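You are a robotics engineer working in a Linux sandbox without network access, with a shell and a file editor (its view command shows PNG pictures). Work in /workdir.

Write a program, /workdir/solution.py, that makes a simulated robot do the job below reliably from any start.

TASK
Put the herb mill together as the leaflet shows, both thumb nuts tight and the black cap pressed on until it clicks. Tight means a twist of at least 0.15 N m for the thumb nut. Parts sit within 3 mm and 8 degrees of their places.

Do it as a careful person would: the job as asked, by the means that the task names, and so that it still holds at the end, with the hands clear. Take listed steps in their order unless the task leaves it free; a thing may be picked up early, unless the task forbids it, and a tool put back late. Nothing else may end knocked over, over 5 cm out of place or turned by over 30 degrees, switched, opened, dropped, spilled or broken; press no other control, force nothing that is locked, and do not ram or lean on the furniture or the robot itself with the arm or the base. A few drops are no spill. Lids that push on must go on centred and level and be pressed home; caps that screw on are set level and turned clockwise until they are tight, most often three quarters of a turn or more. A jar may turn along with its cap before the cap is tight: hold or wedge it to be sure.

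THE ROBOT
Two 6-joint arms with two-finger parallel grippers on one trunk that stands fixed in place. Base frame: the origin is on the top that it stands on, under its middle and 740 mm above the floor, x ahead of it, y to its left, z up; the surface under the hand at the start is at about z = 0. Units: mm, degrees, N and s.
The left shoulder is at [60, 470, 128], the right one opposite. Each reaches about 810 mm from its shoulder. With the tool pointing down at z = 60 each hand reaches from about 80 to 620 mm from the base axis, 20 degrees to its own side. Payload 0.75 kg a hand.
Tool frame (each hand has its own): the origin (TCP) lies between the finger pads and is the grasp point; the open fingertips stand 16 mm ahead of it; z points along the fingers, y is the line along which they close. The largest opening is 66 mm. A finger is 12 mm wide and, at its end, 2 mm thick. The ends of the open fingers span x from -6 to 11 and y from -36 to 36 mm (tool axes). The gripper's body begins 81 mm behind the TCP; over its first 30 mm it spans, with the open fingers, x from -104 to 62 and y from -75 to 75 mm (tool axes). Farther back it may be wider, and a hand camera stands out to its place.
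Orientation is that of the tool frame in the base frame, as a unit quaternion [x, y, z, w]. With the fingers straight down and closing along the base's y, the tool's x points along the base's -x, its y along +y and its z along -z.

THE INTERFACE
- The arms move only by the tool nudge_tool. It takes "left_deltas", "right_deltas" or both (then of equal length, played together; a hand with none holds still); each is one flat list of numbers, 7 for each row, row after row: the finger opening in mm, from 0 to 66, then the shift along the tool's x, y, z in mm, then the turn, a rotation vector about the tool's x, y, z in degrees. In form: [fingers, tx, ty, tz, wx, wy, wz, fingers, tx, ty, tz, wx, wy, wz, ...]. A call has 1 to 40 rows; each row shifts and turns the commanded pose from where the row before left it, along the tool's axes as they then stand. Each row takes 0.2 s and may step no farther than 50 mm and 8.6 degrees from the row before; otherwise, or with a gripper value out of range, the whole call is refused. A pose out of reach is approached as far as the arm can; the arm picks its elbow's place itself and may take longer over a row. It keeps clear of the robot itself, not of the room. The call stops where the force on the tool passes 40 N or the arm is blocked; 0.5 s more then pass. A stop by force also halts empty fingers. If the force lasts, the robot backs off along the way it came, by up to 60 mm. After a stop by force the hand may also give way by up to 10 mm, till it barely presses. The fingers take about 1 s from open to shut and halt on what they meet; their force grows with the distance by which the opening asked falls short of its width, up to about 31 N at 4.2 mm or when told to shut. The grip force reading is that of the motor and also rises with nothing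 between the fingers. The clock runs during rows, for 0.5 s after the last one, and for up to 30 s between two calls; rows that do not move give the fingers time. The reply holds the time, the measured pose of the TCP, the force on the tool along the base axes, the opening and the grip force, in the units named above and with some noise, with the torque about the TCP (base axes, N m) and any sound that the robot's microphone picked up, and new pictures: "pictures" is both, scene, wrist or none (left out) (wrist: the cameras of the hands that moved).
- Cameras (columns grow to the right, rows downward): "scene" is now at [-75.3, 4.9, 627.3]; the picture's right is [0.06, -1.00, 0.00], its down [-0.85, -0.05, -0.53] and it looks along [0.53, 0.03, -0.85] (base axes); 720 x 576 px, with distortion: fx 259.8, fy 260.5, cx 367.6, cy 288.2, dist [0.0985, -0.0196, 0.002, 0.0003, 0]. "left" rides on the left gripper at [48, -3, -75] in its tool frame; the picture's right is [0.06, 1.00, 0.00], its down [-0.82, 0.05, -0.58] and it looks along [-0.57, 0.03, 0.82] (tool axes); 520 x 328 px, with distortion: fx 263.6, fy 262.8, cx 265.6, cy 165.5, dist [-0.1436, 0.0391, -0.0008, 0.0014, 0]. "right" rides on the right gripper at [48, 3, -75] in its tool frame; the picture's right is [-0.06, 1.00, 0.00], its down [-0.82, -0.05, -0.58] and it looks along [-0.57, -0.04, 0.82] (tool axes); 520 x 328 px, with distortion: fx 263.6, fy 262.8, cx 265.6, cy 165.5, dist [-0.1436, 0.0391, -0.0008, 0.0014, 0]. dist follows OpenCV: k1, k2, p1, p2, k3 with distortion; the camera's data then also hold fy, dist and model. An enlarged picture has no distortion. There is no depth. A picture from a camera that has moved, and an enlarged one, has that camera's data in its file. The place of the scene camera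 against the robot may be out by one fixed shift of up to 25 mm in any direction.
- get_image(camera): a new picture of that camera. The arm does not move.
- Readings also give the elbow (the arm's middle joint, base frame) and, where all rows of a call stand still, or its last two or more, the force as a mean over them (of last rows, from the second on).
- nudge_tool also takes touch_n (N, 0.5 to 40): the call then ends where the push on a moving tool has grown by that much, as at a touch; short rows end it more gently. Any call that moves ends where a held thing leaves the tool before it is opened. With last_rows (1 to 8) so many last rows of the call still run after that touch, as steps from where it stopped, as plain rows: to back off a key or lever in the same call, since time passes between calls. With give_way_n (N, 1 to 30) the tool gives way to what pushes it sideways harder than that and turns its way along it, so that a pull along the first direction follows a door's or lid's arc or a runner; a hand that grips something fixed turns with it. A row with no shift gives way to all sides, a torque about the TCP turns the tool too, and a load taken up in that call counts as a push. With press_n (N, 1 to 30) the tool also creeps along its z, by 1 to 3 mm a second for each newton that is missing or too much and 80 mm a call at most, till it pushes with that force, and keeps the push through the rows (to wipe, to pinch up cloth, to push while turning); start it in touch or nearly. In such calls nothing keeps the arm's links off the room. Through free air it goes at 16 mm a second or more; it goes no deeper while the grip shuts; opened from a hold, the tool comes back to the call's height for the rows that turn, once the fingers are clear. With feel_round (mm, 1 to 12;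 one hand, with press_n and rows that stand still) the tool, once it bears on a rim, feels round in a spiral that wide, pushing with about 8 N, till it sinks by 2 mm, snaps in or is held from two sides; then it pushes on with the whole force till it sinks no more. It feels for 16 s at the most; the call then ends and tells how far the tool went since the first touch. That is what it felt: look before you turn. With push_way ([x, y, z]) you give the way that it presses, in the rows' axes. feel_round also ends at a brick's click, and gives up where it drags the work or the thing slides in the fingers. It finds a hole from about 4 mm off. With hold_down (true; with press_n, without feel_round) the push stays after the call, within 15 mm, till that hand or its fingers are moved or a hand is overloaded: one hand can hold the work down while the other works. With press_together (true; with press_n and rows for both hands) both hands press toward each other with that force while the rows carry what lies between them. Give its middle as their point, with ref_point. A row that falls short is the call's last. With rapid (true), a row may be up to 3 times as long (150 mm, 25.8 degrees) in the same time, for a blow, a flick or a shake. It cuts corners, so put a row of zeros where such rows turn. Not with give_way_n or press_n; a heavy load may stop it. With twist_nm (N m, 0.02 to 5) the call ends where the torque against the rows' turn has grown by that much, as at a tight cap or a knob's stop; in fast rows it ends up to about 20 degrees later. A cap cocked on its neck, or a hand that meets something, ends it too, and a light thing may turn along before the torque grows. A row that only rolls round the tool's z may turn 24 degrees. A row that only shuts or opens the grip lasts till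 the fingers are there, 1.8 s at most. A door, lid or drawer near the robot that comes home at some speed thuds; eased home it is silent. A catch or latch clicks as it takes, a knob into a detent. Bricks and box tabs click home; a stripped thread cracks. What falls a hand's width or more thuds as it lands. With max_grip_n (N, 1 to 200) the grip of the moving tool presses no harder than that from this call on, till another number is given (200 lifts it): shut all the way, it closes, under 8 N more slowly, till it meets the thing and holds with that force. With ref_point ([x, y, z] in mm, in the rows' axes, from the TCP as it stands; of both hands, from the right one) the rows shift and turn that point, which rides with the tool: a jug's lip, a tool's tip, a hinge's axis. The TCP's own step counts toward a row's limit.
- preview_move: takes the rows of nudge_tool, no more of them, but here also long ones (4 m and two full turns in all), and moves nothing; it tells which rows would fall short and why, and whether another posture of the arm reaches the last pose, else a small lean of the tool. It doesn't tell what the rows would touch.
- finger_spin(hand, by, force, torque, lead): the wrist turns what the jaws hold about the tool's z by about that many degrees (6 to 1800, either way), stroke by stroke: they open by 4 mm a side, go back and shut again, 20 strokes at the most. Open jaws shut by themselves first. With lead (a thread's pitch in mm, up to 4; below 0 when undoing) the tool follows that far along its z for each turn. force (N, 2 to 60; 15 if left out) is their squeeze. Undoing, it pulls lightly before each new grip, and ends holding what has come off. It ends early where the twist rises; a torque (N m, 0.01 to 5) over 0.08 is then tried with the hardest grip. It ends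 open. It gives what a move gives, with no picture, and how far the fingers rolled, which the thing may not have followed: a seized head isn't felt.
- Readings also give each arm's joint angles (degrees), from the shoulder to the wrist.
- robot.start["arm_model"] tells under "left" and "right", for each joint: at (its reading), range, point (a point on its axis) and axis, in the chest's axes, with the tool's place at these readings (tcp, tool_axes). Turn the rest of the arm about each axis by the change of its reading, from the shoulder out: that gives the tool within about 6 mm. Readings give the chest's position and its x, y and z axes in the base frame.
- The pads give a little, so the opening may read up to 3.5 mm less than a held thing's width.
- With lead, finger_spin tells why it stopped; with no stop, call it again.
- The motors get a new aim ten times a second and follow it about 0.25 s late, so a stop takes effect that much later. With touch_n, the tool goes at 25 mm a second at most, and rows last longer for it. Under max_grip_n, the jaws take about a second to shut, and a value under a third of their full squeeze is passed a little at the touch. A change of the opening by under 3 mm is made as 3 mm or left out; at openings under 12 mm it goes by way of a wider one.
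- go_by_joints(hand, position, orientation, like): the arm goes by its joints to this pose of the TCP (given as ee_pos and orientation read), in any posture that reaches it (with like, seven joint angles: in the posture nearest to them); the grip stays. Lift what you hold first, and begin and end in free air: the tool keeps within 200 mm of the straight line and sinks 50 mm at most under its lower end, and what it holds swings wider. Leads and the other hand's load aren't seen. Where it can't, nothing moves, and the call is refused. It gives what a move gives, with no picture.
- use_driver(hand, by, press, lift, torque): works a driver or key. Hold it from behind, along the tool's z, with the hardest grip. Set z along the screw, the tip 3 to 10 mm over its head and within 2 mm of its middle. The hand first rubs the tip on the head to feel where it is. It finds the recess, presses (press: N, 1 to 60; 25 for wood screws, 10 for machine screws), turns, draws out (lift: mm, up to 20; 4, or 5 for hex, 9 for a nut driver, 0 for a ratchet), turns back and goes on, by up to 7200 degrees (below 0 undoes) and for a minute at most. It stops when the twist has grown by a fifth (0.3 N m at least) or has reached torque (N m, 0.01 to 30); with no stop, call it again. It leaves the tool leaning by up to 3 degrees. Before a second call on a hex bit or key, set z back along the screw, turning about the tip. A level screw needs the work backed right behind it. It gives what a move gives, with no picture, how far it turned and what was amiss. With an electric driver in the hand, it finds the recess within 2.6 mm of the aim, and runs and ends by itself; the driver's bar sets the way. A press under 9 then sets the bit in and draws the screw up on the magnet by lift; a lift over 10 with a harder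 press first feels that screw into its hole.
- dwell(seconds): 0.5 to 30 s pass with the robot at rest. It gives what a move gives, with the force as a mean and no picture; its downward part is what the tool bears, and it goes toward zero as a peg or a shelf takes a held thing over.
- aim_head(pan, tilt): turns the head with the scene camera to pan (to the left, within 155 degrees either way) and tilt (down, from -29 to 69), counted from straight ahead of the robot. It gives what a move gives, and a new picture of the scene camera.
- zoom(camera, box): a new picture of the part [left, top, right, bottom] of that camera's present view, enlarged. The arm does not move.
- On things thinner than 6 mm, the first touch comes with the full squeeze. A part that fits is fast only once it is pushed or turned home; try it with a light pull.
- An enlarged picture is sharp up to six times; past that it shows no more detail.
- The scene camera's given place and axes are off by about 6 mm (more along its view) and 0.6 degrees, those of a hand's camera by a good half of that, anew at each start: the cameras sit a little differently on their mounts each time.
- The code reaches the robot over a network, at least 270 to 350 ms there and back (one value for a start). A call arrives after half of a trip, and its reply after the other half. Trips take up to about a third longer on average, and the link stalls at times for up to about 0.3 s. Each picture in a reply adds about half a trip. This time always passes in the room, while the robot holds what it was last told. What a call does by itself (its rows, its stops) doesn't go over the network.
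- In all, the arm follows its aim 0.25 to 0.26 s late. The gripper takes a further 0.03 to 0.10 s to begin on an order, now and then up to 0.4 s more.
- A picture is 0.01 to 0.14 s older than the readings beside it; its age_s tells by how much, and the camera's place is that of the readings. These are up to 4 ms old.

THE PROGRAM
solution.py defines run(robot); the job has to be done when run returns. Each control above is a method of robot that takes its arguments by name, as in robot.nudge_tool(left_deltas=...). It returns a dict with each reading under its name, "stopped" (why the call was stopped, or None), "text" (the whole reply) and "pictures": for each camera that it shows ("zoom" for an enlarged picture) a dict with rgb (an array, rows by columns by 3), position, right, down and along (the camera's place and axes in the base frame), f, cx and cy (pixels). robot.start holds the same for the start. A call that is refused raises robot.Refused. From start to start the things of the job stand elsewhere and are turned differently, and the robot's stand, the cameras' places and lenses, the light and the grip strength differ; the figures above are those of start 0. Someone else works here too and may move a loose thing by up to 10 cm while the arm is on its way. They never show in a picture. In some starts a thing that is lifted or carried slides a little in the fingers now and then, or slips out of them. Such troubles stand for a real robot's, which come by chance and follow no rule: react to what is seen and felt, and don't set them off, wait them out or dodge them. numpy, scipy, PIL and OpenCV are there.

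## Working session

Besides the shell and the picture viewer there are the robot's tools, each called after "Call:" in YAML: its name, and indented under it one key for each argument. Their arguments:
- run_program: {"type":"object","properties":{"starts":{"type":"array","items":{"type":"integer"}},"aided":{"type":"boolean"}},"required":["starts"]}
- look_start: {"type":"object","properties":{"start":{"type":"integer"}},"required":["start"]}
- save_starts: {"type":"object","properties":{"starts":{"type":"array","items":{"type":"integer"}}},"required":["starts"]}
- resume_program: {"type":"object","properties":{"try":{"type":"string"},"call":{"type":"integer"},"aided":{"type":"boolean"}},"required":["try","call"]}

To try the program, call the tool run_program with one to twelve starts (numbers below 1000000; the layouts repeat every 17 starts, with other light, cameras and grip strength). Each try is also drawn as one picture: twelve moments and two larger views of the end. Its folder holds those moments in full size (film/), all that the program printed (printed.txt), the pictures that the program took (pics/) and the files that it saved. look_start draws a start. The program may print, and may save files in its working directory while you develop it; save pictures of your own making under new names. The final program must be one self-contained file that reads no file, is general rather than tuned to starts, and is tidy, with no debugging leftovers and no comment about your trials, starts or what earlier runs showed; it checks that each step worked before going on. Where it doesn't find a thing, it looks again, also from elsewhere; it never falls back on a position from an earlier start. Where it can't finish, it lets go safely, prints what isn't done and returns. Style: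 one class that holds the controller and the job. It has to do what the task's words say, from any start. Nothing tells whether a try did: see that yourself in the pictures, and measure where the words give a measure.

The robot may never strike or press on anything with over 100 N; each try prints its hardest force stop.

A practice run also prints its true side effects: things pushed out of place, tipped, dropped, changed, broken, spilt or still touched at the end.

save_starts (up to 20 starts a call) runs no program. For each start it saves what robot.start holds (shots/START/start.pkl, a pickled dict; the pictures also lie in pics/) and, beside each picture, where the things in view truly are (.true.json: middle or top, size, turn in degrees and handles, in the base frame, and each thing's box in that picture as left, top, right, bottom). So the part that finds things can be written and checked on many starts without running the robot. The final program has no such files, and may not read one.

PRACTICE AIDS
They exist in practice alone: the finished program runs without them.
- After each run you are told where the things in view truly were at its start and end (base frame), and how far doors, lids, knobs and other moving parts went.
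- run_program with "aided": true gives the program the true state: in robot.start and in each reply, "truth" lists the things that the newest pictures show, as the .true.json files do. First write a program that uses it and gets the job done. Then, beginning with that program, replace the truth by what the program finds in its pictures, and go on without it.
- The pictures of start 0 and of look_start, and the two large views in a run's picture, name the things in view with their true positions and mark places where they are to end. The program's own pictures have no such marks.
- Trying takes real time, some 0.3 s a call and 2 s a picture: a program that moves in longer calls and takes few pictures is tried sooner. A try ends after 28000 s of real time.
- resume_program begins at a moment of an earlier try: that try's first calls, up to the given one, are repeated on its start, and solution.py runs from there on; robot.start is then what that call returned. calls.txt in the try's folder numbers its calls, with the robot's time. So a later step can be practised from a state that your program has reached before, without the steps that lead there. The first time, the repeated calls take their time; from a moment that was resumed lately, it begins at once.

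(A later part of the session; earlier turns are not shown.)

```bash
cd /workdir/dev; cat src/70_handling.py
```

```text
    # ----------------------------------------------------------- planning

    def strains(self, arm, tools):
        """The arm's strain at each of many poses of the tool; infinite where the hand would meet the table."""
        lowest = (tools[..., 2, :3] @ hand_hull(0).corners.T).min(-1) + tools[..., 2, 3]
        return np.where(lowest > 0.5, strain(self.joints(arm, tools)), np.inf)

    def awkwardness(self, arm, tools, opening, room):
        """How strained and cramped the arm is at the tool's poses and on its way back from the first of them.

        It is infinite where the arm cannot be there.
        """
        tools = np.array([*tools, *[tools[0] @ frame(UP * -back) for back in (20, 45)]])
        postures = self.joints(arm, tools)
        worst = strain(postures).max()
        if worst == np.inf or np.abs(postures - postures[0]).max() > 100 or any(
                self.clearance(arm, q, room, opening) < 0.5 for q in postures):
            return np.inf
        gap = min(hull_gap(hand_hull(round(opening + 2)), raised(tool, 7), room.cloud) for tool in tools)
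        return worst + 0.3 * max(0, 8 - gap)

    def misgiving(self, name, arm, tool):
        """A cost for holding the hand much as it was held in earlier attempts at this part."""
        return 2 * sum(tried.name == name and tried.side == arm.side and tried.way @ tool[:3, 2] > 0.94
                       for tried in self.tried)

    def holds(self, name, seats, choices):
        """The hands and grasps that can have a part at one of the seats, each with its best seat; the best first.

        A seat has the part's pose there, the poses that it passes on its way in, and a cost.
        """
        room, known, found = self.surroundings([name]), {}, []
        poses, costs = np.array([(seat.pose, *seat.passes) for seat in seats]), np.array([seat.cost for seat in seats])
        for arm, grasp in product(self.arms, choices if seats else ()):
            tools, best = poses @ grasp.pose, Record(cost=np.inf)
            bounds = 2 * self.strains(arm, tools).max(1) + costs + grasp.cost
            for k in np.argsort(bounds):
                if bounds[k] >= best.cost:
                    break
                key = (arm.side, grasp.opening, (np.round(tools[k, 0], 2) + 0.0).tobytes())
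                if key not in known:
                    known[key] = 2 * self.awkwardness(arm, tools[k], grasp.opening, room) + self.misgiving(
                        name, arm, tools[k, 0])
                if known[key] + costs[k] + grasp.cost < best.cost:
                    best = Record(arm=arm, grasp=grasp, seat=seats[k], cost=known[key] + costs[k] + grasp.cost)
            if best.cost < np.inf:
                found.append(best)
        return sorted(found, key=lambda hold: hold.cost)

    def best_hold(self, holds, pose, room):
        """The best of the holds that also suits the part in this pose, or None."""
        if not holds:
            return None
        tools, best = pose @ np.array([hold.grasp.pose for hold in holds]), Record(cost=np.inf)
        bounds = np.where([hold.arm is self.arms[0] for hold in holds], *[self.strains(arm, tools) for arm in self.arms])
        bounds += [hold.cost for hold in holds]
        for k in np.argsort(bounds):
            if bounds[k] >= best.cost:
                break
            cost = holds[k].cost + self.awkwardness(holds[k].arm, [tools[k]], holds[k].grasp.opening, room)
            if cost < best.cost:
                best = Record(arm=holds[k].arm, grasp=holds[k].grasp, seat=holds[k].seat, cost=cost)
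        return best if best.cost < np.inf else None

    def seats(self, name):
        """The poses that a part may have in its place, each with those that it passes on the way."""
        kind = KIND[name]
        height, gates = SEATS[kind]
        taken = [self.things[other].pose[1, 3] for other in self.fitted if KIND[other] == "nut"]
        places = [y for y in (STUD_Y, -STUD_Y) if y not in taken] if kind == "nut" else [0]
        swing = {"nut": STROKE / 2, "crank": 33}.get(kind, 0)
        yaws = {"hopper": (90, -90), "crank": (-90,)}.get(kind, range(0, 360, 15))
        return [seat_at(upright([0, y, height], yaw), upright([0, y, self.over(name)], yaw),
                        *[upright([0, y, height], yaw + way * swing) for way in (1, -1) if swing])
                for y, yaw in product(places, yaws)]

    @staticmethod
    def over(name):
        """The height at which a part is brought over its place."""
        height, gates = SEATS[KIND[name]]
        return max(height + gates[0], SPINDLE_TOP * (name == "hopper")) + 14

    def free_spots(self, name):
        """Places on the table with room for a part, the handiest for both arms first."""
        room, radius = self.surroundings([name]), norm(CLOUDS[KIND[name]][:, :2]).max()
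        low = cKDTree(room.cloud[room.cloud[:, 2] < 130, :2])
        spots = carry(self.base, [(x, y, 0) for x in range(140, 501, 30) for y in range(-300, 301, 30)])
        gaps = low.query(spots[:, :2])[0] - radius
        reach = np.max([norm(spots - carry(self.base, SHOULDER * [1, sign, 0])) for sign in (1, -1)], 0)
        return [spots[k] for k in np.argsort(reach - 2 * np.minimum(gaps, 45)) if gaps[k] > 18]

    def stops(self, name, holds, stance):
        """Seats on the table, in the stance, from which one of the holds can take a part up."""
        room, found = self.surroundings([name]), {}
        yaws = range(0, 360, 30)
        for spot in self.free_spots(name)[:40]:
            for group in [[yaw] for yaw in yaws] if period(KIND[name], stance) else [yaws]:
                hold = self.best_hold(holds, upright(spot, group[0]) @ stance, room)
                if hold:
                    found.setdefault(tuple(spot), []).extend(
                        seat_at(upright(spot, yaw) @ stance, cost=hold.cost + slant(stance) / 10) for yaw in group)
            if len(found) > 5:
                break
        return sum(found.values(), [])

    def plan_relay(self, name, holds):
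        """The best way to put a part down anew, so that one of the holds can follow at once or after more such moves."""
        kind, start = KIND[name], self.things[name].pose
        fallen = slant(start) > 20
        for _ in range(3 if fallen else 2):
            stops = [stop for stance in resting(kind) if fallen or slant(stance) < 1
                     for stop in self.stops(name, holds, stance)]
            holds = self.holds(name, stops, grasps(kind, fallen))
            plan = self.best_hold(holds, start, self.surroundings([name]))
            if plan:
                return plan
        raise Stuck(f"no hand can bring the {name} to its place")

    # ---------------------------------------------------- taking and putting

    def inspect(self, arm, name, reach):
        """Measure the pose of a part that stands before the hand."""
        thing = self.things[name]
        view = self.look(arm, carry(thing.pose, CLOUDS[thing.kind]), reach + 5)
        others = self.in_the_way(view, thing.pose[:3, 3], [name])
        found = refine(view, thing.kind, polish(view, thing.kind, thing.pose, reach, reach, others).pose, others,
                       (3, 3, 2, 0.6, 0.6, 3), (9, 7, 5, 4, 3, 2, 1.5))
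        if found.quality < LIKENESS[thing.kind] - 0.2:
            self.vacant.append(self.things.pop(name).pose[:3, 3])
            raise Trouble(f"the {name} is not where it was")
        error = thing.pose[2, 3] - found.pose[2, 3]     # the part's height is known better than the hand's
        thing.pose, arm.local = raised(found.pose, error), raised(arm.local, error)

    def approach(self, name, plan):
        """Bring the open fingers round a part with the planned hand and grasp."""
        arm, grasp, thing = plan.arm, plan.grasp, self.things[name]
        self.park(self.other(arm))
        self.set_fingers(arm, grasp.opening)
        self.travel(arm, thing.pose @ grasp.pose @ frame(UP * -45))
        self.inspect(arm, name, 14)
        self.slide(arm, thing.pose @ grasp.pose @ frame(UP * -18))
        self.inspect(arm, name, 4)
        self.slide(arm, thing.pose @ grasp.pose, 4)
        self.settle(arm, thing.pose @ grasp.pose, UP * 12, 1.0, 1.0)

    def grasp(self, name, plan):
        arm, grasp, thing = plan.arm, plan.grasp, self.things[name]
        self.approach(name, plan)
        self.set_fingers(arm, 0)
        if not -4.5 < self.width(arm) - grasp.width < 2:
            self.let_go(arm, grasp.opening)
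            raise Trouble(f"the fingers missed the {name}")
        in_hand = inverse(self.tool(arm)) @ thing.pose
        in_hand[1, 3] -= carry(in_hand @ grasp.pose, UP * 12)[1]
        arm.held = Record(name=name, kind=thing.kind, pose=in_hand, grasp=grasp, origin=thing.pose)
        del self.things[name]

    def lift(self, arm):
        """Raise the held part; it is first drawn off the spindle, out of the slot or from under the mill's plate."""
        pose, tool, rise = self.load(arm), self.tool(arm), 25
        if arm.held.kind == "box" and in_slot(pose, -10):
            self.bring(arm, frame(AHEAD * (slot(-12) - pose)[0, 3]) @ pose, free=False)
        elif norm(pose[:2, 3]) < 10 and pose[2, 3] > 40:
            rise = max(rise, self.over(arm.held.name) - pose[2, 3])
        elif carry(pose, CLOUDS[arm.held.kind])[:, 2].min() < 12:
            room = self.surroundings()

            def space(shift):
                return min(self.clearance(arm, self.joints(arm, frame(shift + UP * h) @ tool), room) for h in (12, 25, 45))

            if space(0) < 5:
                aside = max((turn(UP * way) @ AHEAD * 20 for way in range(0, 360, 30)),
                            key=lambda shift: space(shift) + space(shift / 2))
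                self.slide(arm, raised(tool, 4), 2, free=False)
                self.slide(arm, frame(aside + UP * 5) @ tool, 4, free=False)
        self.slide(arm, raised(self.tool(arm), rise), 4, free=False)

    def load(self, arm):
        """The pose of the part in the hand."""
        return self.tool(arm) @ arm.held.pose

    def regard(self, arm):
        """Measure how the part lies in the fingers."""
        held, tool, pose = arm.held, self.tool(arm), self.load(arm)
        view = self.look(arm, carry(pose, CLOUDS[held.kind]), 7)
        grip = tool @ frame(UP * 12, turn([90, 0, 0]))
        others = view.screens + ([(self.assembly(), HOME)] if norm(pose[:2, 3]) < 110 else [])
        found = refine(view, held.kind, pose, others, (1.5, 1.5, 0.5, 0.5, 0.5, 1), (14, 9, 7, 5, 3, 2, 1.5), grip)
        for plane, reach, turns in [(grip, 5, 14)] + [(pose, 2, 32)] * (held.kind in ("crank", "hopper")):
            moved = refine(view, held.kind, polish(view, held.kind, pose, reach, turns, others, plane).pose, others,
                           (2, 2, 0.5, 1, 1, 4), (9, 7, 5, 3, 2, 1.5), plane)
            if moved.quality > found.quality + 0.04:
                found = moved
        if found.quality < LIKENESS[held.kind] - 0.25:
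            raise Trouble(f"the {held.name} does not show in the fingers")
        held.pose = inverse(tool) @ found.pose

    def bring(self, arm, pose, step=4.0, **options):
        self.slide(arm, pose @ inverse(arm.held.pose), step, **options)

    def let_go(self, arm, opening):
        """Open the fingers and draw the hand back; what it held stays where it is."""
        if arm.held:
            self.things[arm.held.name] = Record(kind=arm.held.kind, pose=self.load(arm))
        arm.held = None
        self.set_fingers(arm, opening)
        self.slide(arm, self.tool(arm) @ frame(UP * -45), 5, free=False)

    def put_down(self, arm, pose):
        """Set the held part down on the table."""
        name = arm.held.name
        self.travel(arm, raised(pose, 25) @ inverse(arm.held.pose), 12)
        with suppress(Trouble):
            self.regard(arm)
        self.bring(arm, raised(pose, -3), 3, free=False)
        self.let_go(arm, arm.held.grasp.opening)
        self.things[name].pose = frame((self.things[name].pose - pose)[:3, 3] * [1, 1, 0]) @ pose
        self.inspect(arm, name, 8)

    def take(self, name, plan):
        self.grasp(name, plan)
        self.lift(plan.arm)
        self.regard(plan.arm)

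    def fetch(self, name, seats, choices):
        """Take up a part so that it can go to one of the seats, passing it on by the table if need be."""
        endings = self.holds(name, seats, choices)
        for _ in range(5):
            plan = self.best_hold(endings, self.things[name].pose, self.surroundings([name]))
            if plan:
                self.take(name, plan)
                self.tried.append(Record(name=name, side=plan.arm.side, way=(plan.seat.pose @ plan.grasp.pose)[:3, 2]))
                return plan
            plan = self.plan_relay(name, endings)
            self.take(name, plan)
            self.put_down(plan.arm, plan.seat.pose)
        raise Stuck(f"no hand can bring the {name} to its place")

    # ------------------------------------------------------- at the mill

    def assembly(self):
        return merged([(SHAPES[self.things[name].kind], self.things[name].pose) for name in ["mill", *self.fitted]])

    def orient(self, arm, *points):
        """Take a picture of the mill and of the points, and correct the arm's idea of its place from it."""
        points = [block(-54, 54, -76, 76, 67, 67).reshape(-1, 3), UP[None] * 175, *points]
        solids = [(SHAPES[self.things[name].kind], self.things[name].pose) for name in self.loose()
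                  if norm(self.things[name].pose[:2, 3]) < 110]
        if arm and arm.held:
            points.append(carry(self.load(arm), CLOUDS[arm.held.kind]))
            solids.append((SHAPES[arm.held.kind], self.load(arm)))
        view = self.look(arm, np.concatenate(points), 4)
        found = resect(view, view.pose, self.assembly(), 4, view.screens + solids, (2, 0.5))
        if found.quality > 0.5:
            if arm:
                arm.local = found.pose @ inverse(view.pose) @ arm.local
                view.screens = [(view.screens[0][0], self.tool(arm))]
            view.pose = found.pose
        return view

    def height(self, arm, seat):
        """How far the held part is above the seat."""
        return self.load(arm)[2, 3] - seat[2, 3]

    def bear(self, arm, force, path=(), **options):
        """Have the robot press straight down with the force, while the arm follows the path."""
        aims = [q + joints_for(arm.side, arm.aim) - arm.q for q in path]
        self.play(arm, aims, 4, press_n=force, push_way=(-arm.aim[2, :3]).tolist(), **options)
        self.take_up_aim(arm)

    def wiggle(self, arm, seat, angle):
        """Turn the held part to and fro about its axis while it bears down, and end at the seat's heading."""
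        level = raised(seat, self.height(arm, seat))
        poses = [self.tool(arm)] + [level @ upright([0, 0, 0], way * angle) @ inverse(arm.held.pose)
                                    for way in (0, 1, 0, -1, 0)]
        self.bear(arm, 3, [q for a, b in zip(poses, poses[1:]) for q in self.line(arm, a, b, 1.5)])

    def sinking(self, arm):
        """How the held part moves for a degree of the shoulder."""
        return self.base[:3, :3] @ jacobian(arm.side, arm.q + arm.errors[3:9], arm.held.pose[:3, 3])[:3, 1]

    def line_up(self, arm, pose):
        """Hold the part just clear of the pose, where the shoulder alone can lower it there."""
        way = self.sinking(arm)
        over = frame(4 * way / way[2]) @ pose
        self.bring(arm, over, free=False)
        self.orient(arm)
        self.regard(arm)
        self.settle(arm, over @ inverse(arm.held.pose), arm.held.pose[:3, 3], 0.5, 1.5)

    def descend(self, arm, height, force):
        """Lower the held part with the shoulder alone, so that the other joints stay put, and press on."""
        shoulder, aim = np.eye(6)[1], joints_for(arm.side, arm.aim)
        end = arm.q + shoulder * (height - self.load(arm)[2, 3]) / self.sinking(arm)[2]
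        step = shoulder * (end + self.lag(arm, end, shoulder) - aim)
        aims = [aim + step * k / 6 for k in range(1, 7)]
        if self.play(arm, aims + [aims[-1], aims[-1] + self.give(arm, UP * -force)]):
            self.take_up_aim(arm)

    def enter(self, arm, seat, gate, tactics):
        """Lower the held part past the height above its seat at which it has to find a hole or a pin.

        Where it stays on the rim, the tactics are tried in turn: to feel round, or to wiggle by an angle.
        """
        for _ in range(4):
            self.line_up(arm, raised(seat, gate))
            self.descend(arm, seat[2, 3] + gate - 2.5, 3)
            for tactic in tactics:
                if self.height(arm, seat) < gate - 2.5:
                    return
                if tactic == "feel":
                    self.bear(arm, 4, feel_round=3)
                else:
                    self.wiggle(arm, seat, tactic)
            if self.height(arm, seat) < gate - 2.5:
                return
        raise Trouble(f"the {arm.held.name} does not find its way onto the mill")

    def confirm(self, arm, name, seat):
        """Look at a part that was let go of, and count it as fitted if it sits in its place."""
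        view, thing = self.orient(arm, carry(seat, CLOUDS[KIND[name]])), self.things[name]
        others = view.screens + [(self.assembly(), HOME)]
        sags = (0, 4, 8) if name == "crank" else (0,)      # the crank hangs in its play until the cap is on
        found = max((refine(view, thing.kind, seat @ frame(axes=turn([0, sag, 0])), others, (0.6, 0.6, 3, 3, 3, 3),
                            (12, 9, 7, 5, 4, 3, 2, 1.5)) for sag in sags), key=lambda trial: trial.quality)
        thing.pose = found.pose
        miss = difference(found.pose, seat)
        if found.quality < 0.5 or norm(miss[:3]) > 2.5 + max(sags) / 6 or norm(miss[3:]) > 5 + max(sags):
            raise Trouble(f"the {name} does not sit in its place")
        thing.pose = found.pose if name == "crank" else seat
        self.fitted.append(name)

    def carry_over(self, name, choices):
        """Take a part and hold it over its place."""
        plan = self.fetch(name, self.seats(name), choices)
        arm, seat = plan.arm, plan.seat.pose
        self.travel(arm, raised(seat, self.over(name) - seat[2, 3]) @ inverse(arm.held.pose), 12)
        self.orient(arm)
        return arm, seat

    def set_on(self, name):
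        """Bring a part over the mill and lower it onto its seat."""
        arm, seat = self.carry_over(name, grasps(KIND[name]))
        gates = SEATS[KIND[name]][1]
        for gate in gates:
            last = {"hopper": ("feel", 2.5), "crank": (15, 33)}.get(name) if gate == gates[-1] else None
            self.enter(arm, seat, gate, last or ("feel",))
        self.bring(arm, raised(seat, -1), 3, push=UP * -4)
        self.follow(arm, [arm.q], free=False)
        self.let_go(arm, arm.held.grasp.opening)
        self.confirm(arm, name, seat)
```

```bash
cd /workdir/dev; cat src/85_rest.py src/90_run.py debug.py x9.py x11.py
```

```text
    # ------------------------------------------------- the cap and the box

    def press_on(self, name):
        """Set the cap on the spindle and press harder and harder until it clicks."""
        arm, seat = self.carry_over(name, grasps("cap"))
        self.snapped = False
        self.enter(arm, seat, SEATS["cap"][1][0], ("feel",))
        for force in (8, 13, 18, 23, 28, 33):
            if not self.snapped:
                self.follow(arm, [arm.q], push=UP * -force, still=3)
        self.follow(arm, [arm.q], free=False)
        self.let_go(arm, arm.held.grasp.opening)
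        if not self.snapped:
            raise Trouble("the cap did not click")
        self.confirm(arm, name, seat)

    def shove(self, arm, tool_at, depth, end, step, limit):
        """Move the box deeper in steps, pushing harder, up to the limit, where it does not give.

        tool_at gives the tool's pose for each depth of the box. Returns the depth that was reached.
        """
        force = 0.0
        while depth < end - 1 and force <= limit:
            goal = min(depth + step, end)
            self.follow(arm, [self.joints(arm, tool_at(goal))], push=AHEAD * force)
            reached = goal + (carry(self.tool(arm), UP * 16) - carry(tool_at(goal), UP * 16))[0]
            force = force + 1.2 if reached < depth + 1.5 else max(0.0, force - 0.1 * max(0, reached - goal))
            depth = reached
        self.follow(arm, [arm.q], free=False)
        return depth

    def feed(self, arm, depth):
        """Rest the rear end of the held box on the mill's foot, and slide it this far into the slot."""
        nosed = frame(axes=turn([0, 0.7, 0]))
        for aside in (0, 3, -3, 0, 6, -6):
            ready = frame(LEFT * aside) @ slot(-7) @ nosed
            self.bring(arm, raised(ready, 5), free=False)
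            self.orient(arm)
            self.regard(arm)
            self.settle(arm, raised(ready, 4) @ inverse(arm.held.pose), carry(arm.held.pose, [52.5, 0, 0]), 1.0)
            self.descend(arm, FLOOR - 2, 0.5)
            offset = frame([0, aside, np.clip(self.height(arm, ready) + 0.3, -2, 3)])
            reached = self.shove(arm, lambda at: offset @ slot(at) @ nosed @ inverse(arm.held.pose), -7, depth, 3.5, 7)
            if reached > 10:
                return
            self.bring(arm, offset @ slot(-9), free=False)
        raise Trouble("the box does not go into its slot")

    def plan_push(self, name, depth):
        """The best hand for pushing the box home from this depth, and the tool's pose for each depth."""
        def course(first, last):
            swing = difference(last, first)[3:]
            return lambda at: slot(at) @ touching_knob(
                turn(swing * np.clip((at - depth) / max(BOX_DEPTH - depth, 10), 0, 1)) @ first[:3, :3])

        room, best = self.surroundings([name]), Record(cost=np.inf)
        tools = [touching_knob(pointing(yaw, lean) @ turn(UP * roll)) for yaw, lean, roll in
                 product(range(-105, 106, 15), range(20, 71, 10), range(0, 360, 90))]
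        for arm in self.arms:
            starts, ends = (sorted([(self.awkwardness(arm, [slot(at) @ tool], 0, room) - 2 * tool[0, 2]
                                     + self.misgiving(name, arm, tool), k) for k, tool in enumerate(tools)])[:25]
                            for at in (depth - 6, BOX_DEPTH + 2))
            for (near, a), (far, b) in product(starts, ends):
                cost = near + far + norm(difference(tools[b], tools[a])[3:]) / 15
                if cost < best.cost:
                    tool_at = course(tools[a], tools[b])
                    if self.awkwardness(arm, list(map(tool_at, np.linspace(depth, BOX_DEPTH, 9))), 0, room) < np.inf:
                        best = Record(arm=arm, tool_at=tool_at, cost=cost)
        if best.cost == np.inf:
            raise Stuck("no hand can push the box home")
        return best.arm, best.tool_at

    def push_home(self, name):
        """Push the box in by its knob with the shut fingers, until it goes no farther."""
        box = self.things[name]
        depth = box.pose[0, 3] - slot(0)[0, 3]
        arm, tool_at = self.plan_push(name, depth)
        self.tried.append(Record(name=name, side=arm.side, way=tool_at(depth)[:3, 2]))
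        self.park(self.other(arm))
        self.set_fingers(arm, 0)
        self.travel(arm, tool_at(depth - 6) @ frame(UP * -45), 10)
        view = self.orient(arm, carry(box.pose, CLOUDS["box"]))
        others = view.screens + [(self.assembly(), HOME)]
        seen = refine(view, "box", polish(view, "box", box.pose, 8, 3, others).pose, others, (3, 3, 3, 1, 1, 2))
        miss = frame(carry(seen.pose if seen.quality > 0.55 else box.pose, KNOB) - carry(slot(depth), KNOB))
        self.slide(arm, miss @ tool_at(depth - 6), 4)
        self.settle(arm, miss @ tool_at(depth - 6), UP * 16, 1.5)
        depth = self.shove(arm, lambda at: miss @ tool_at(at), depth - 6, BOX_DEPTH + 8, 7, 7)
        box.pose = slot(min(depth, BOX_DEPTH))
        self.slide(arm, miss @ tool_at(depth - 12) @ frame(UP * -45), 5, free=False)
        self.set_fingers(arm, 66)
        self.park(arm)
        self.search_slot(name)

    def slide_in(self, name):
        """Feed the box into its slot as far as the hand has room, and push it home."""
        if not in_slot(self.things[name].pose, 8):
            seats = [seat_at(slot(depth), slot(-12), raised(slot(-12), 70), cost=150 / depth) for depth in (16, 24, 36, 48)]
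            plan = self.fetch(name, seats, grasps("box"))
            arm = plan.arm
            self.travel(arm, plan.seat.passes[1] @ inverse(arm.held.pose), 8)
            self.orient(arm)
            self.bring(arm, raised(slot(-12), 8), free=False)
            self.feed(arm, plan.seat.pose[0, 3] - slot(0)[0, 3])
            self.let_go(arm, plan.grasp.opening)
        if not in_slot(self.things[name].pose, BOX_DEPTH - 1.5):
            self.push_home(name)
        if name not in self.things or not in_slot(self.things[name].pose, BOX_DEPTH - 1.5):
            raise Trouble("the box is not home")
        self.fitted.append(name)

    # ------------------------------------------------------ the whole job

    def put_back(self, arm):
        """Put the held part on a free spot of the table, or else where it was taken from."""
        held, room = arm.held, self.surroundings()
        self.lift(arm)
        for stance, spot in product(resting(held.kind), self.free_spots(held.name)[:60]):
            stops = [upright(spot, yaw) @ stance for yaw in range(0, 360, 30)]
            costs = [self.awkwardness(arm, [stop @ inverse(held.pose)], held.grasp.opening, room) for stop in stops]
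            if min(costs) < 5:
                return self.put_down(arm, stops[np.argmin(costs)])
        return self.put_down(arm, held.origin)

    def withdraw(self, arm):
        """Draw the empty hand back from what it is near, and raise it over all that may lie on the table."""
        room = self.surroundings()
        if self.clearance(arm, arm.q, room) < 15:
            self.let_go(arm, min(self.width(arm) + 6, 66) if arm.opening < self.width(arm) - 1.5 else arm.opening)
        start, path = self.tool(arm), []
        least = min(self.clearance(arm, arm.q, room), 8) - 1
        for rise in range(10, round(150 - start[2, 3]), 10):
            path.append(self.joints(arm, raised(start, rise)))
            if self.clearance(arm, path[-1], room) < least:
                path.pop()
                break
        if path:
            self.follow(arm, path, free=False)

    def clear_hands(self):
        """Put down whatever is held, and park both arms."""
        for arm in self.arms:
            if arm.held and self.width(arm) < arm.held.grasp.width / 2:
                arm.held = None
            for _ in range(3):
                if arm.held:
                    with suppress(Trouble):
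                        self.put_back(arm)
            if arm.held:
                self.let_go(arm, arm.held.grasp.opening)
            if np.abs(arm.q - PARKED).max() > 4:
                self.withdraw(arm)
                self.park(arm)

    def take_stock(self, name):
        """Find all loose parts anew, and see whether the one in work has come to sit in its place."""
        self.clear_hands()
        if name == "box" and (name not in self.things or in_slot(self.things[name].pose, -10)):
            self.search_slot(name)
        known = dict(self.things)
        self.survey(fallen=True)
        for part in self.loose():
            if part in ORDER and self.things[part] is not known.get(part):
                self.examine(part)
        if name not in self.things and name != "box":
            for arm in self.arms:
                self.park(arm)
            self.search_mill(name)
        self.find_all(fallen=True)
        if name in self.things and KIND[name] not in ("nut", "box") and (name != "cap" or self.snapped):
            pose = self.things[name].pose
            seat = min((seat.pose for seat in self.seats(name)), key=lambda seat: norm(difference(pose, seat)))
            if norm((pose - seat)[:3, 3]) < 5:
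                with suppress(Trouble):
                    self.confirm(None, name, seat)

    def persist(self, task, step):
        """Carry out a step, starting it afresh where something goes wrong."""
        hopeless = 0
        for attempt in range(ATTEMPTS):
            try:
                return step(attempt > 0)
            except (Trouble, self.robot.Refused, ValueError, LookupError) as trouble:
                print(f"Attempt {attempt + 1} to {task} failed: {trouble}.")
                hopeless += isinstance(trouble, Stuck)
                if hopeless == 3:
                    break
        raise Trouble(f"it was not possible to {task}")

    def prepare(self, again):
        """Find the mill and the parts, and get to know the arms."""
        if "mill" not in self.things:
            self.find_mill()
        elif again:
            self.clear_hands()
        self.survey()
        for arm in self.arms:
            if len(arm.sightings) < 4:
                self.calibrate(arm)
                self.park(arm)
        self.find_all()

    def fit_part(self, name, again):
        if again or name not in self.things:
            self.take_stock(name)
        if name not in self.things:
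            raise Stuck(f"the {name} is nowhere to be seen")
        if name not in self.fitted:
            {"nut": self.screw_on, "cap": self.press_on, "box": self.slide_in}.get(KIND[name], self.set_on)(name)

    def assemble(self):
        self.persist("find the mill and its parts", self.prepare)
        for name in ORDER:
            self.persist(f"fit the {name}", partial(self.fit_part, name))

    def work(self):
        try:
            self.assemble()
        except Trouble as trouble:
            print(f"Giving up: {trouble}.")
        with suppress(Trouble):
            self.clear_hands()
        undone = [name for name in ORDER if name not in self.fitted]
        print(f"Not done: {', '.join(undone)}." if undone else "The herb mill is put together.")


def run(robot):
    MillAssembler(robot).work()
# ---- development only
import pickle, time, traceback, json, os
from PIL import Image
np.set_printoptions(precision=2, suppress=True, linewidth=200)
LOG = None
def log(*a):
    global LOG
    if LOG is None: LOG = open('log.txt', 'a')
    LOG.write(' '.join(map(str, a)) + '\n'); LOG.flush()
def draw(view, items, scale=1):
    im = cv2.resize(view.rgb, None, fx=scale, fy=scale, interpolation=cv2.INTER_CUBIC)
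    for k, (cam, s, T, others) in enumerate(items):
        i = outline(view, cam, s, T, others)
        for u, v in (project(view, carry(inverse(cam) @ T, s.points[i])) + .5) * scale - .5:
            im[int(round(v)), int(round(u))] = [(255, 0, 255), (0, 255, 255), (255, 255, 0)][k % 3]
    return im
class Debug(MillAssembler):
    n = 0; lastview = None; snapped = False
    def call(self, control, **k):
        r = super().call(control, **k); self.n += 1
        if 'truth' in r: self.state['truth'] = r['truth']
        odd = [l for l in r['text'].split('\n') if not l.startswith(('clock', 'left_', 'right_', 'chest', 'head pan', 'left joints', 'right joints')) and not (l.startswith('stops so far'))]
        if control not in ('zoom', 'get_image', 'aim_head') and odd: log('  #%d' % self.n, control, ' | '.join(odd)[:400])
        return r
    def look(self, *a, **k):
        v = super().look(*a, **k); v.n = self.n; return v
    def show(self, tag, view, items):
        Image.fromarray(draw(view, items)).save(f'o{view.n:04d}_{tag}.jpg', quality=88)
    def keep(self, name, **k):
        pickle.dump(k, open(name + '.pkl', 'wb'))
def slim(v):
    return {k: x for k, x in vars(v).items() if k not in ('tone', 'maps', 'screens', 'depth')}
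def fat(d):
    v = Record(**d); v.tone = np.log(cv2.GaussianBlur(v.rgb.astype(np.float32), (0, 0), 0.9) + 25); v.maps = {}; v.screens = []; v.depth = None; return v
KINDS = {'mill box': 'box', 'burr spindle': 'spindle', 'burr ring': 'ring', 'mill hopper': 'hopper', 'hopper lid': 'lid', 'setting collar': 'collar',
         'crank handle': 'crank', 'thumb nut': 'nut', 'spindle cap': 'cap', 'spindle rest': 'rest', 'leaflet': 'leaflet'}
def mill_xy(base):
    p = inverse(base)[:2, 3]
    return np.array(min([(350, 30), (350, 80), (300, 30), (300, 80), (200, 80), (200, 30), (250, 30), (250, 80)], key=lambda c: norm(p - c)), float)
def true_things(truth, base):
    out = {}; c = mill_xy(base)
    for t in (truth['things'] if isinstance(truth, dict) else truth):
        kind = KINDS.get(t['name'])
        if not kind: continue
        yaw = t['yaw'] + {'box': 90, 'leaflet': 90}.get(kind, 0)
        pose = upright([t['centre'][0] - c[0], t['centre'][1] - c[1], t['foot_top_z'][0]], yaw)
        if kind == 'crank': pose = pose @ frame([-29.5, 0, 0])
        name = {'nut': 'first nut', 'rest': 'spindle rest'}.get(kind, kind); name = name if name not in out else {'nut': 'second nut'}.get(kind, kind + '2')
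        out[name] = Record(kind=kind, pose=pose, tilt=t.get('tilt'))
    return out
def brief(T): return '%s t%.1f y%.1f' % (np.array2string(T[:3, 3], precision=1), slant(T), heading(T[:3, 0]))
import sys
_refine, _resect, M = refine, resect, [None]
def _tag():
    f = sys._getframe(2)
    return (f.f_back or f if f.f_code.co_name[0] == '<' else f).f_code.co_name
def refine(view, kind, pose, others, *a, **k):
    f = _refine(view, kind, pose, others, *a, **k); tag = _tag(); m = M[0]
    if m and hasattr(view, 'n') and tag not in ('search', 'recognise', 'find_leaflet') and tag[0] != '<':
        m.show(tag, view, [(view.pose, SHAPES[kind], f.pose, others)])
        T = true_things(m.state.get('truth') or [], m.base); T = [t for t in T.values() if t.kind == kind]
        t = min(T, key=lambda t: norm(t.pose[:3, 3] - f.pose[:3, 3])) if T else None
        log(' #%d' % m.n, tag, kind, 'q %.2f/%.2f' % (f.quality, f.share), brief(f.pose), '| true %s t%s y%.0f' % (t.pose[:3, 3].round(), t.tilt, heading(t.pose[:3, 0])) if t else '')
    return f
def resect(view, camera, shape, reach, others=(), *a, **k):
    f = _resect(view, camera, shape, reach, others, *a, **k); tag = _tag(); m = M[0]
    if m and tag == 'orient':
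        m.show(tag, view, [(f.pose, shape, HOME, others)]); log(' #%d' % m.n, tag, 'q %.2f' % f.quality, difference(f.pose, view.pose))
    return f
def _truth(self, *names):
    T = true_things(self.state.get('truth') or [], self.base)
    log('   truth', {k: '%s yaw %.0f tilt %s' % (t.pose[:3, 3], heading(t.pose[:3, 0]), t.tilt) for k, t in T.items() if k in names})
def _state(self, arm, tag=''):
    s = self.state; p = arm.side + '_'; f = lambda a: np.array2string(np.asarray(a, float), precision=1)
    log(' #%d' % self.n, tag, 't%.0f' % s['clock'], brief(self.load(arm)) if arm.held else 'tool ' + f(self.tool(arm)[:3, 3]), 'F', f(s[p + 'contact_force']), 'Mz %.2f' % s[p + 'ft_torque'][2], 'w', self.width(arm), 'lag', f(joints_for(arm.side, arm.aim) - arm.q))
    self.save(str(self.n), True)
def _save(self, tag, quiet=False):
    d = {k: v for k, v in vars(self).items() if k not in ('robot', 'state', 'lenses', 'nudge', 'assemble')}; d['lenses'] = {k: Record(f=v.f, c=v.c, size=v.size, dist=v.dist, pose=v.pose) for k, v in self.lenses.items()}
    os.makedirs('st', exist_ok=True); pickle.dump(d, open('st/%s.pkl' % tag, 'wb'))
    if not quiet: log('=== checkpoint', tag, 'call', self.n, 'clock', self.state['clock'], 'cpu %.0f' % time.process_time())
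def restore(cls, robot, *paths):
    import glob
    def far(p):
        d = pickle.load(open(p, 'rb'))
        return sum(norm(chain(a.side, a.q).pose[:3, 3] - robot.start[a.side + '_ee_pos']) for a in d['arms'])
    path = min((f for p in paths for f in glob.glob('/workdir/runs/' + p + '.pkl')), key=far)[14:-4]; log('restored', path)
    m = cls.__new__(cls); vars(m).update(pickle.load(open('/workdir/runs/' + path + '.pkl', 'rb'))); m.robot = robot; m.state = robot.start; M[0] = m; return m
Debug.truth, Debug.tell, Debug.save = _truth, _state, _save
def _traced(name):
    def f(self, arm, *a, **k):
        r = getattr(MillAssembler, name)(self, arm, *a, **k)
        if hasattr(self, 'lenses'): self.tell(arm, name)
        return r
    setattr(Debug, name, f)
for _n in ('bring', 'settle', 'bear', 'let_go', 'descend'): _traced(_n)
def _grasp(self, name, plan):
    log('PLAN', name, plan.arm.side, 'cost %.1f' % plan.cost, 'lean %.0f' % (180 - slant(plan.grasp.pose)), 'to', plan.seat.pose[:3, 3].round(), 'w', plan.grasp.width, [self.joints(plan.arm, T @ plan.grasp.pose).round() for T in (self.things[name].pose, plan.seat.pose)])
    MillAssembler.grasp(self, name, plan)
Debug.grasp = _grasp
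def _init(self, robot): MillAssembler.__init__(self, robot); M[0] = self
Debug.__init__ = _init
def prepare(robot):
    m = Debug(robot); m.find_mill(); m.survey(); log('missing', m.missing(), {k: round(float(t.quality), 2) for k, t in m.things.items() if k != 'mill'})
    for arm in m.arms: m.calibrate(arm); log(arm.side, arm.errors); m.park(arm)
    m.find_all(); log('missing', m.missing()); m.ready = True; m.save('ready'); return m
_print = print
def print(*a, **k):
    if M[0]: log('PRINT', *a)
    _print(*a, **k)
def _fit_part(self, name, again):
    if name == 'spindle' and not again: log('missing', self.missing(), [a.errors for a in self.arms]); self.ready = True; self.save('ready')
    try: MillAssembler.fit_part(self, name, again)
    except (ValueError, LookupError): log(traceback.format_exc()); raise
    self.save(name.replace(' ', '_'))
def _search(self, coarse, fine, *a):
    before = set(self.things); MillAssembler.search(self, coarse, fine, *a); T = true_things(self.state.get('truth') or [], self.base)
    if 'ready' in vars(self):
        for k in set(self.things) - before:
            f = self.things[k]; t = min([t for t in T.values() if t.kind == f.kind], key=lambda t: norm(t.pose[:3, 3] - f.pose[:3, 3]), default=None)
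            log(' #%d FOUND' % self.n, k, 'by hand' if fine.screens else 'by head', 'q %.2f/%.2f' % (f.quality, f.share), brief(f.pose), '| true %s t%s y%.0f' % (t.pose[:3, 3].round(), t.tilt, heading(t.pose[:3, 0])) if t else '')
            fine.n = self.n; self.show('found_' + f.kind, fine, [(fine.pose, SHAPES[f.kind], f.pose, fine.screens)])
Debug.search = _search
def _take_stock(self, name):
    self.save('trouble%d' % self.n); MillAssembler.take_stock(self, name)
    log('STOCK', {k: brief(self.things[k].pose) for k in self.loose()}, 'missing', self.missing()); self.save('stock%d' % self.n)
Debug.fit_part, Debug.take_stock = _fit_part, _take_stock
def go(m, names=None):
    try:
        if names is not None: m.assemble = lambda: [m.persist('fit the ' + n, partial(m.fit_part, n)) for n in names if n not in m.fitted]
        m.work(); m.look(None); log('END', [(t['name'], t['centre'], t['yaw'], t.get('tilt')) for t in (lambda t: t['things'] if isinstance(t, dict) else t)(m.state.get('truth') or [])])
    except Exception: log(traceback.format_exc()); print('EXC')
def _follow(self, arm, path, push=None, **k):
    MillAssembler.follow(self, arm, path, push, **k)
    if push is not None and push[0]: log(' #%d' % self.n, 'push %.1f' % push[0], 'tip', carry(self.tool(arm), UP * 16).round(1), 'F', self.state[arm.side + '_contact_force'], 'q', arm.q.round())
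Debug.follow = _follow
def run(robot): go(Debug(robot))
def run(robot):
    m=prepare(robot); go(m,['box'])
```

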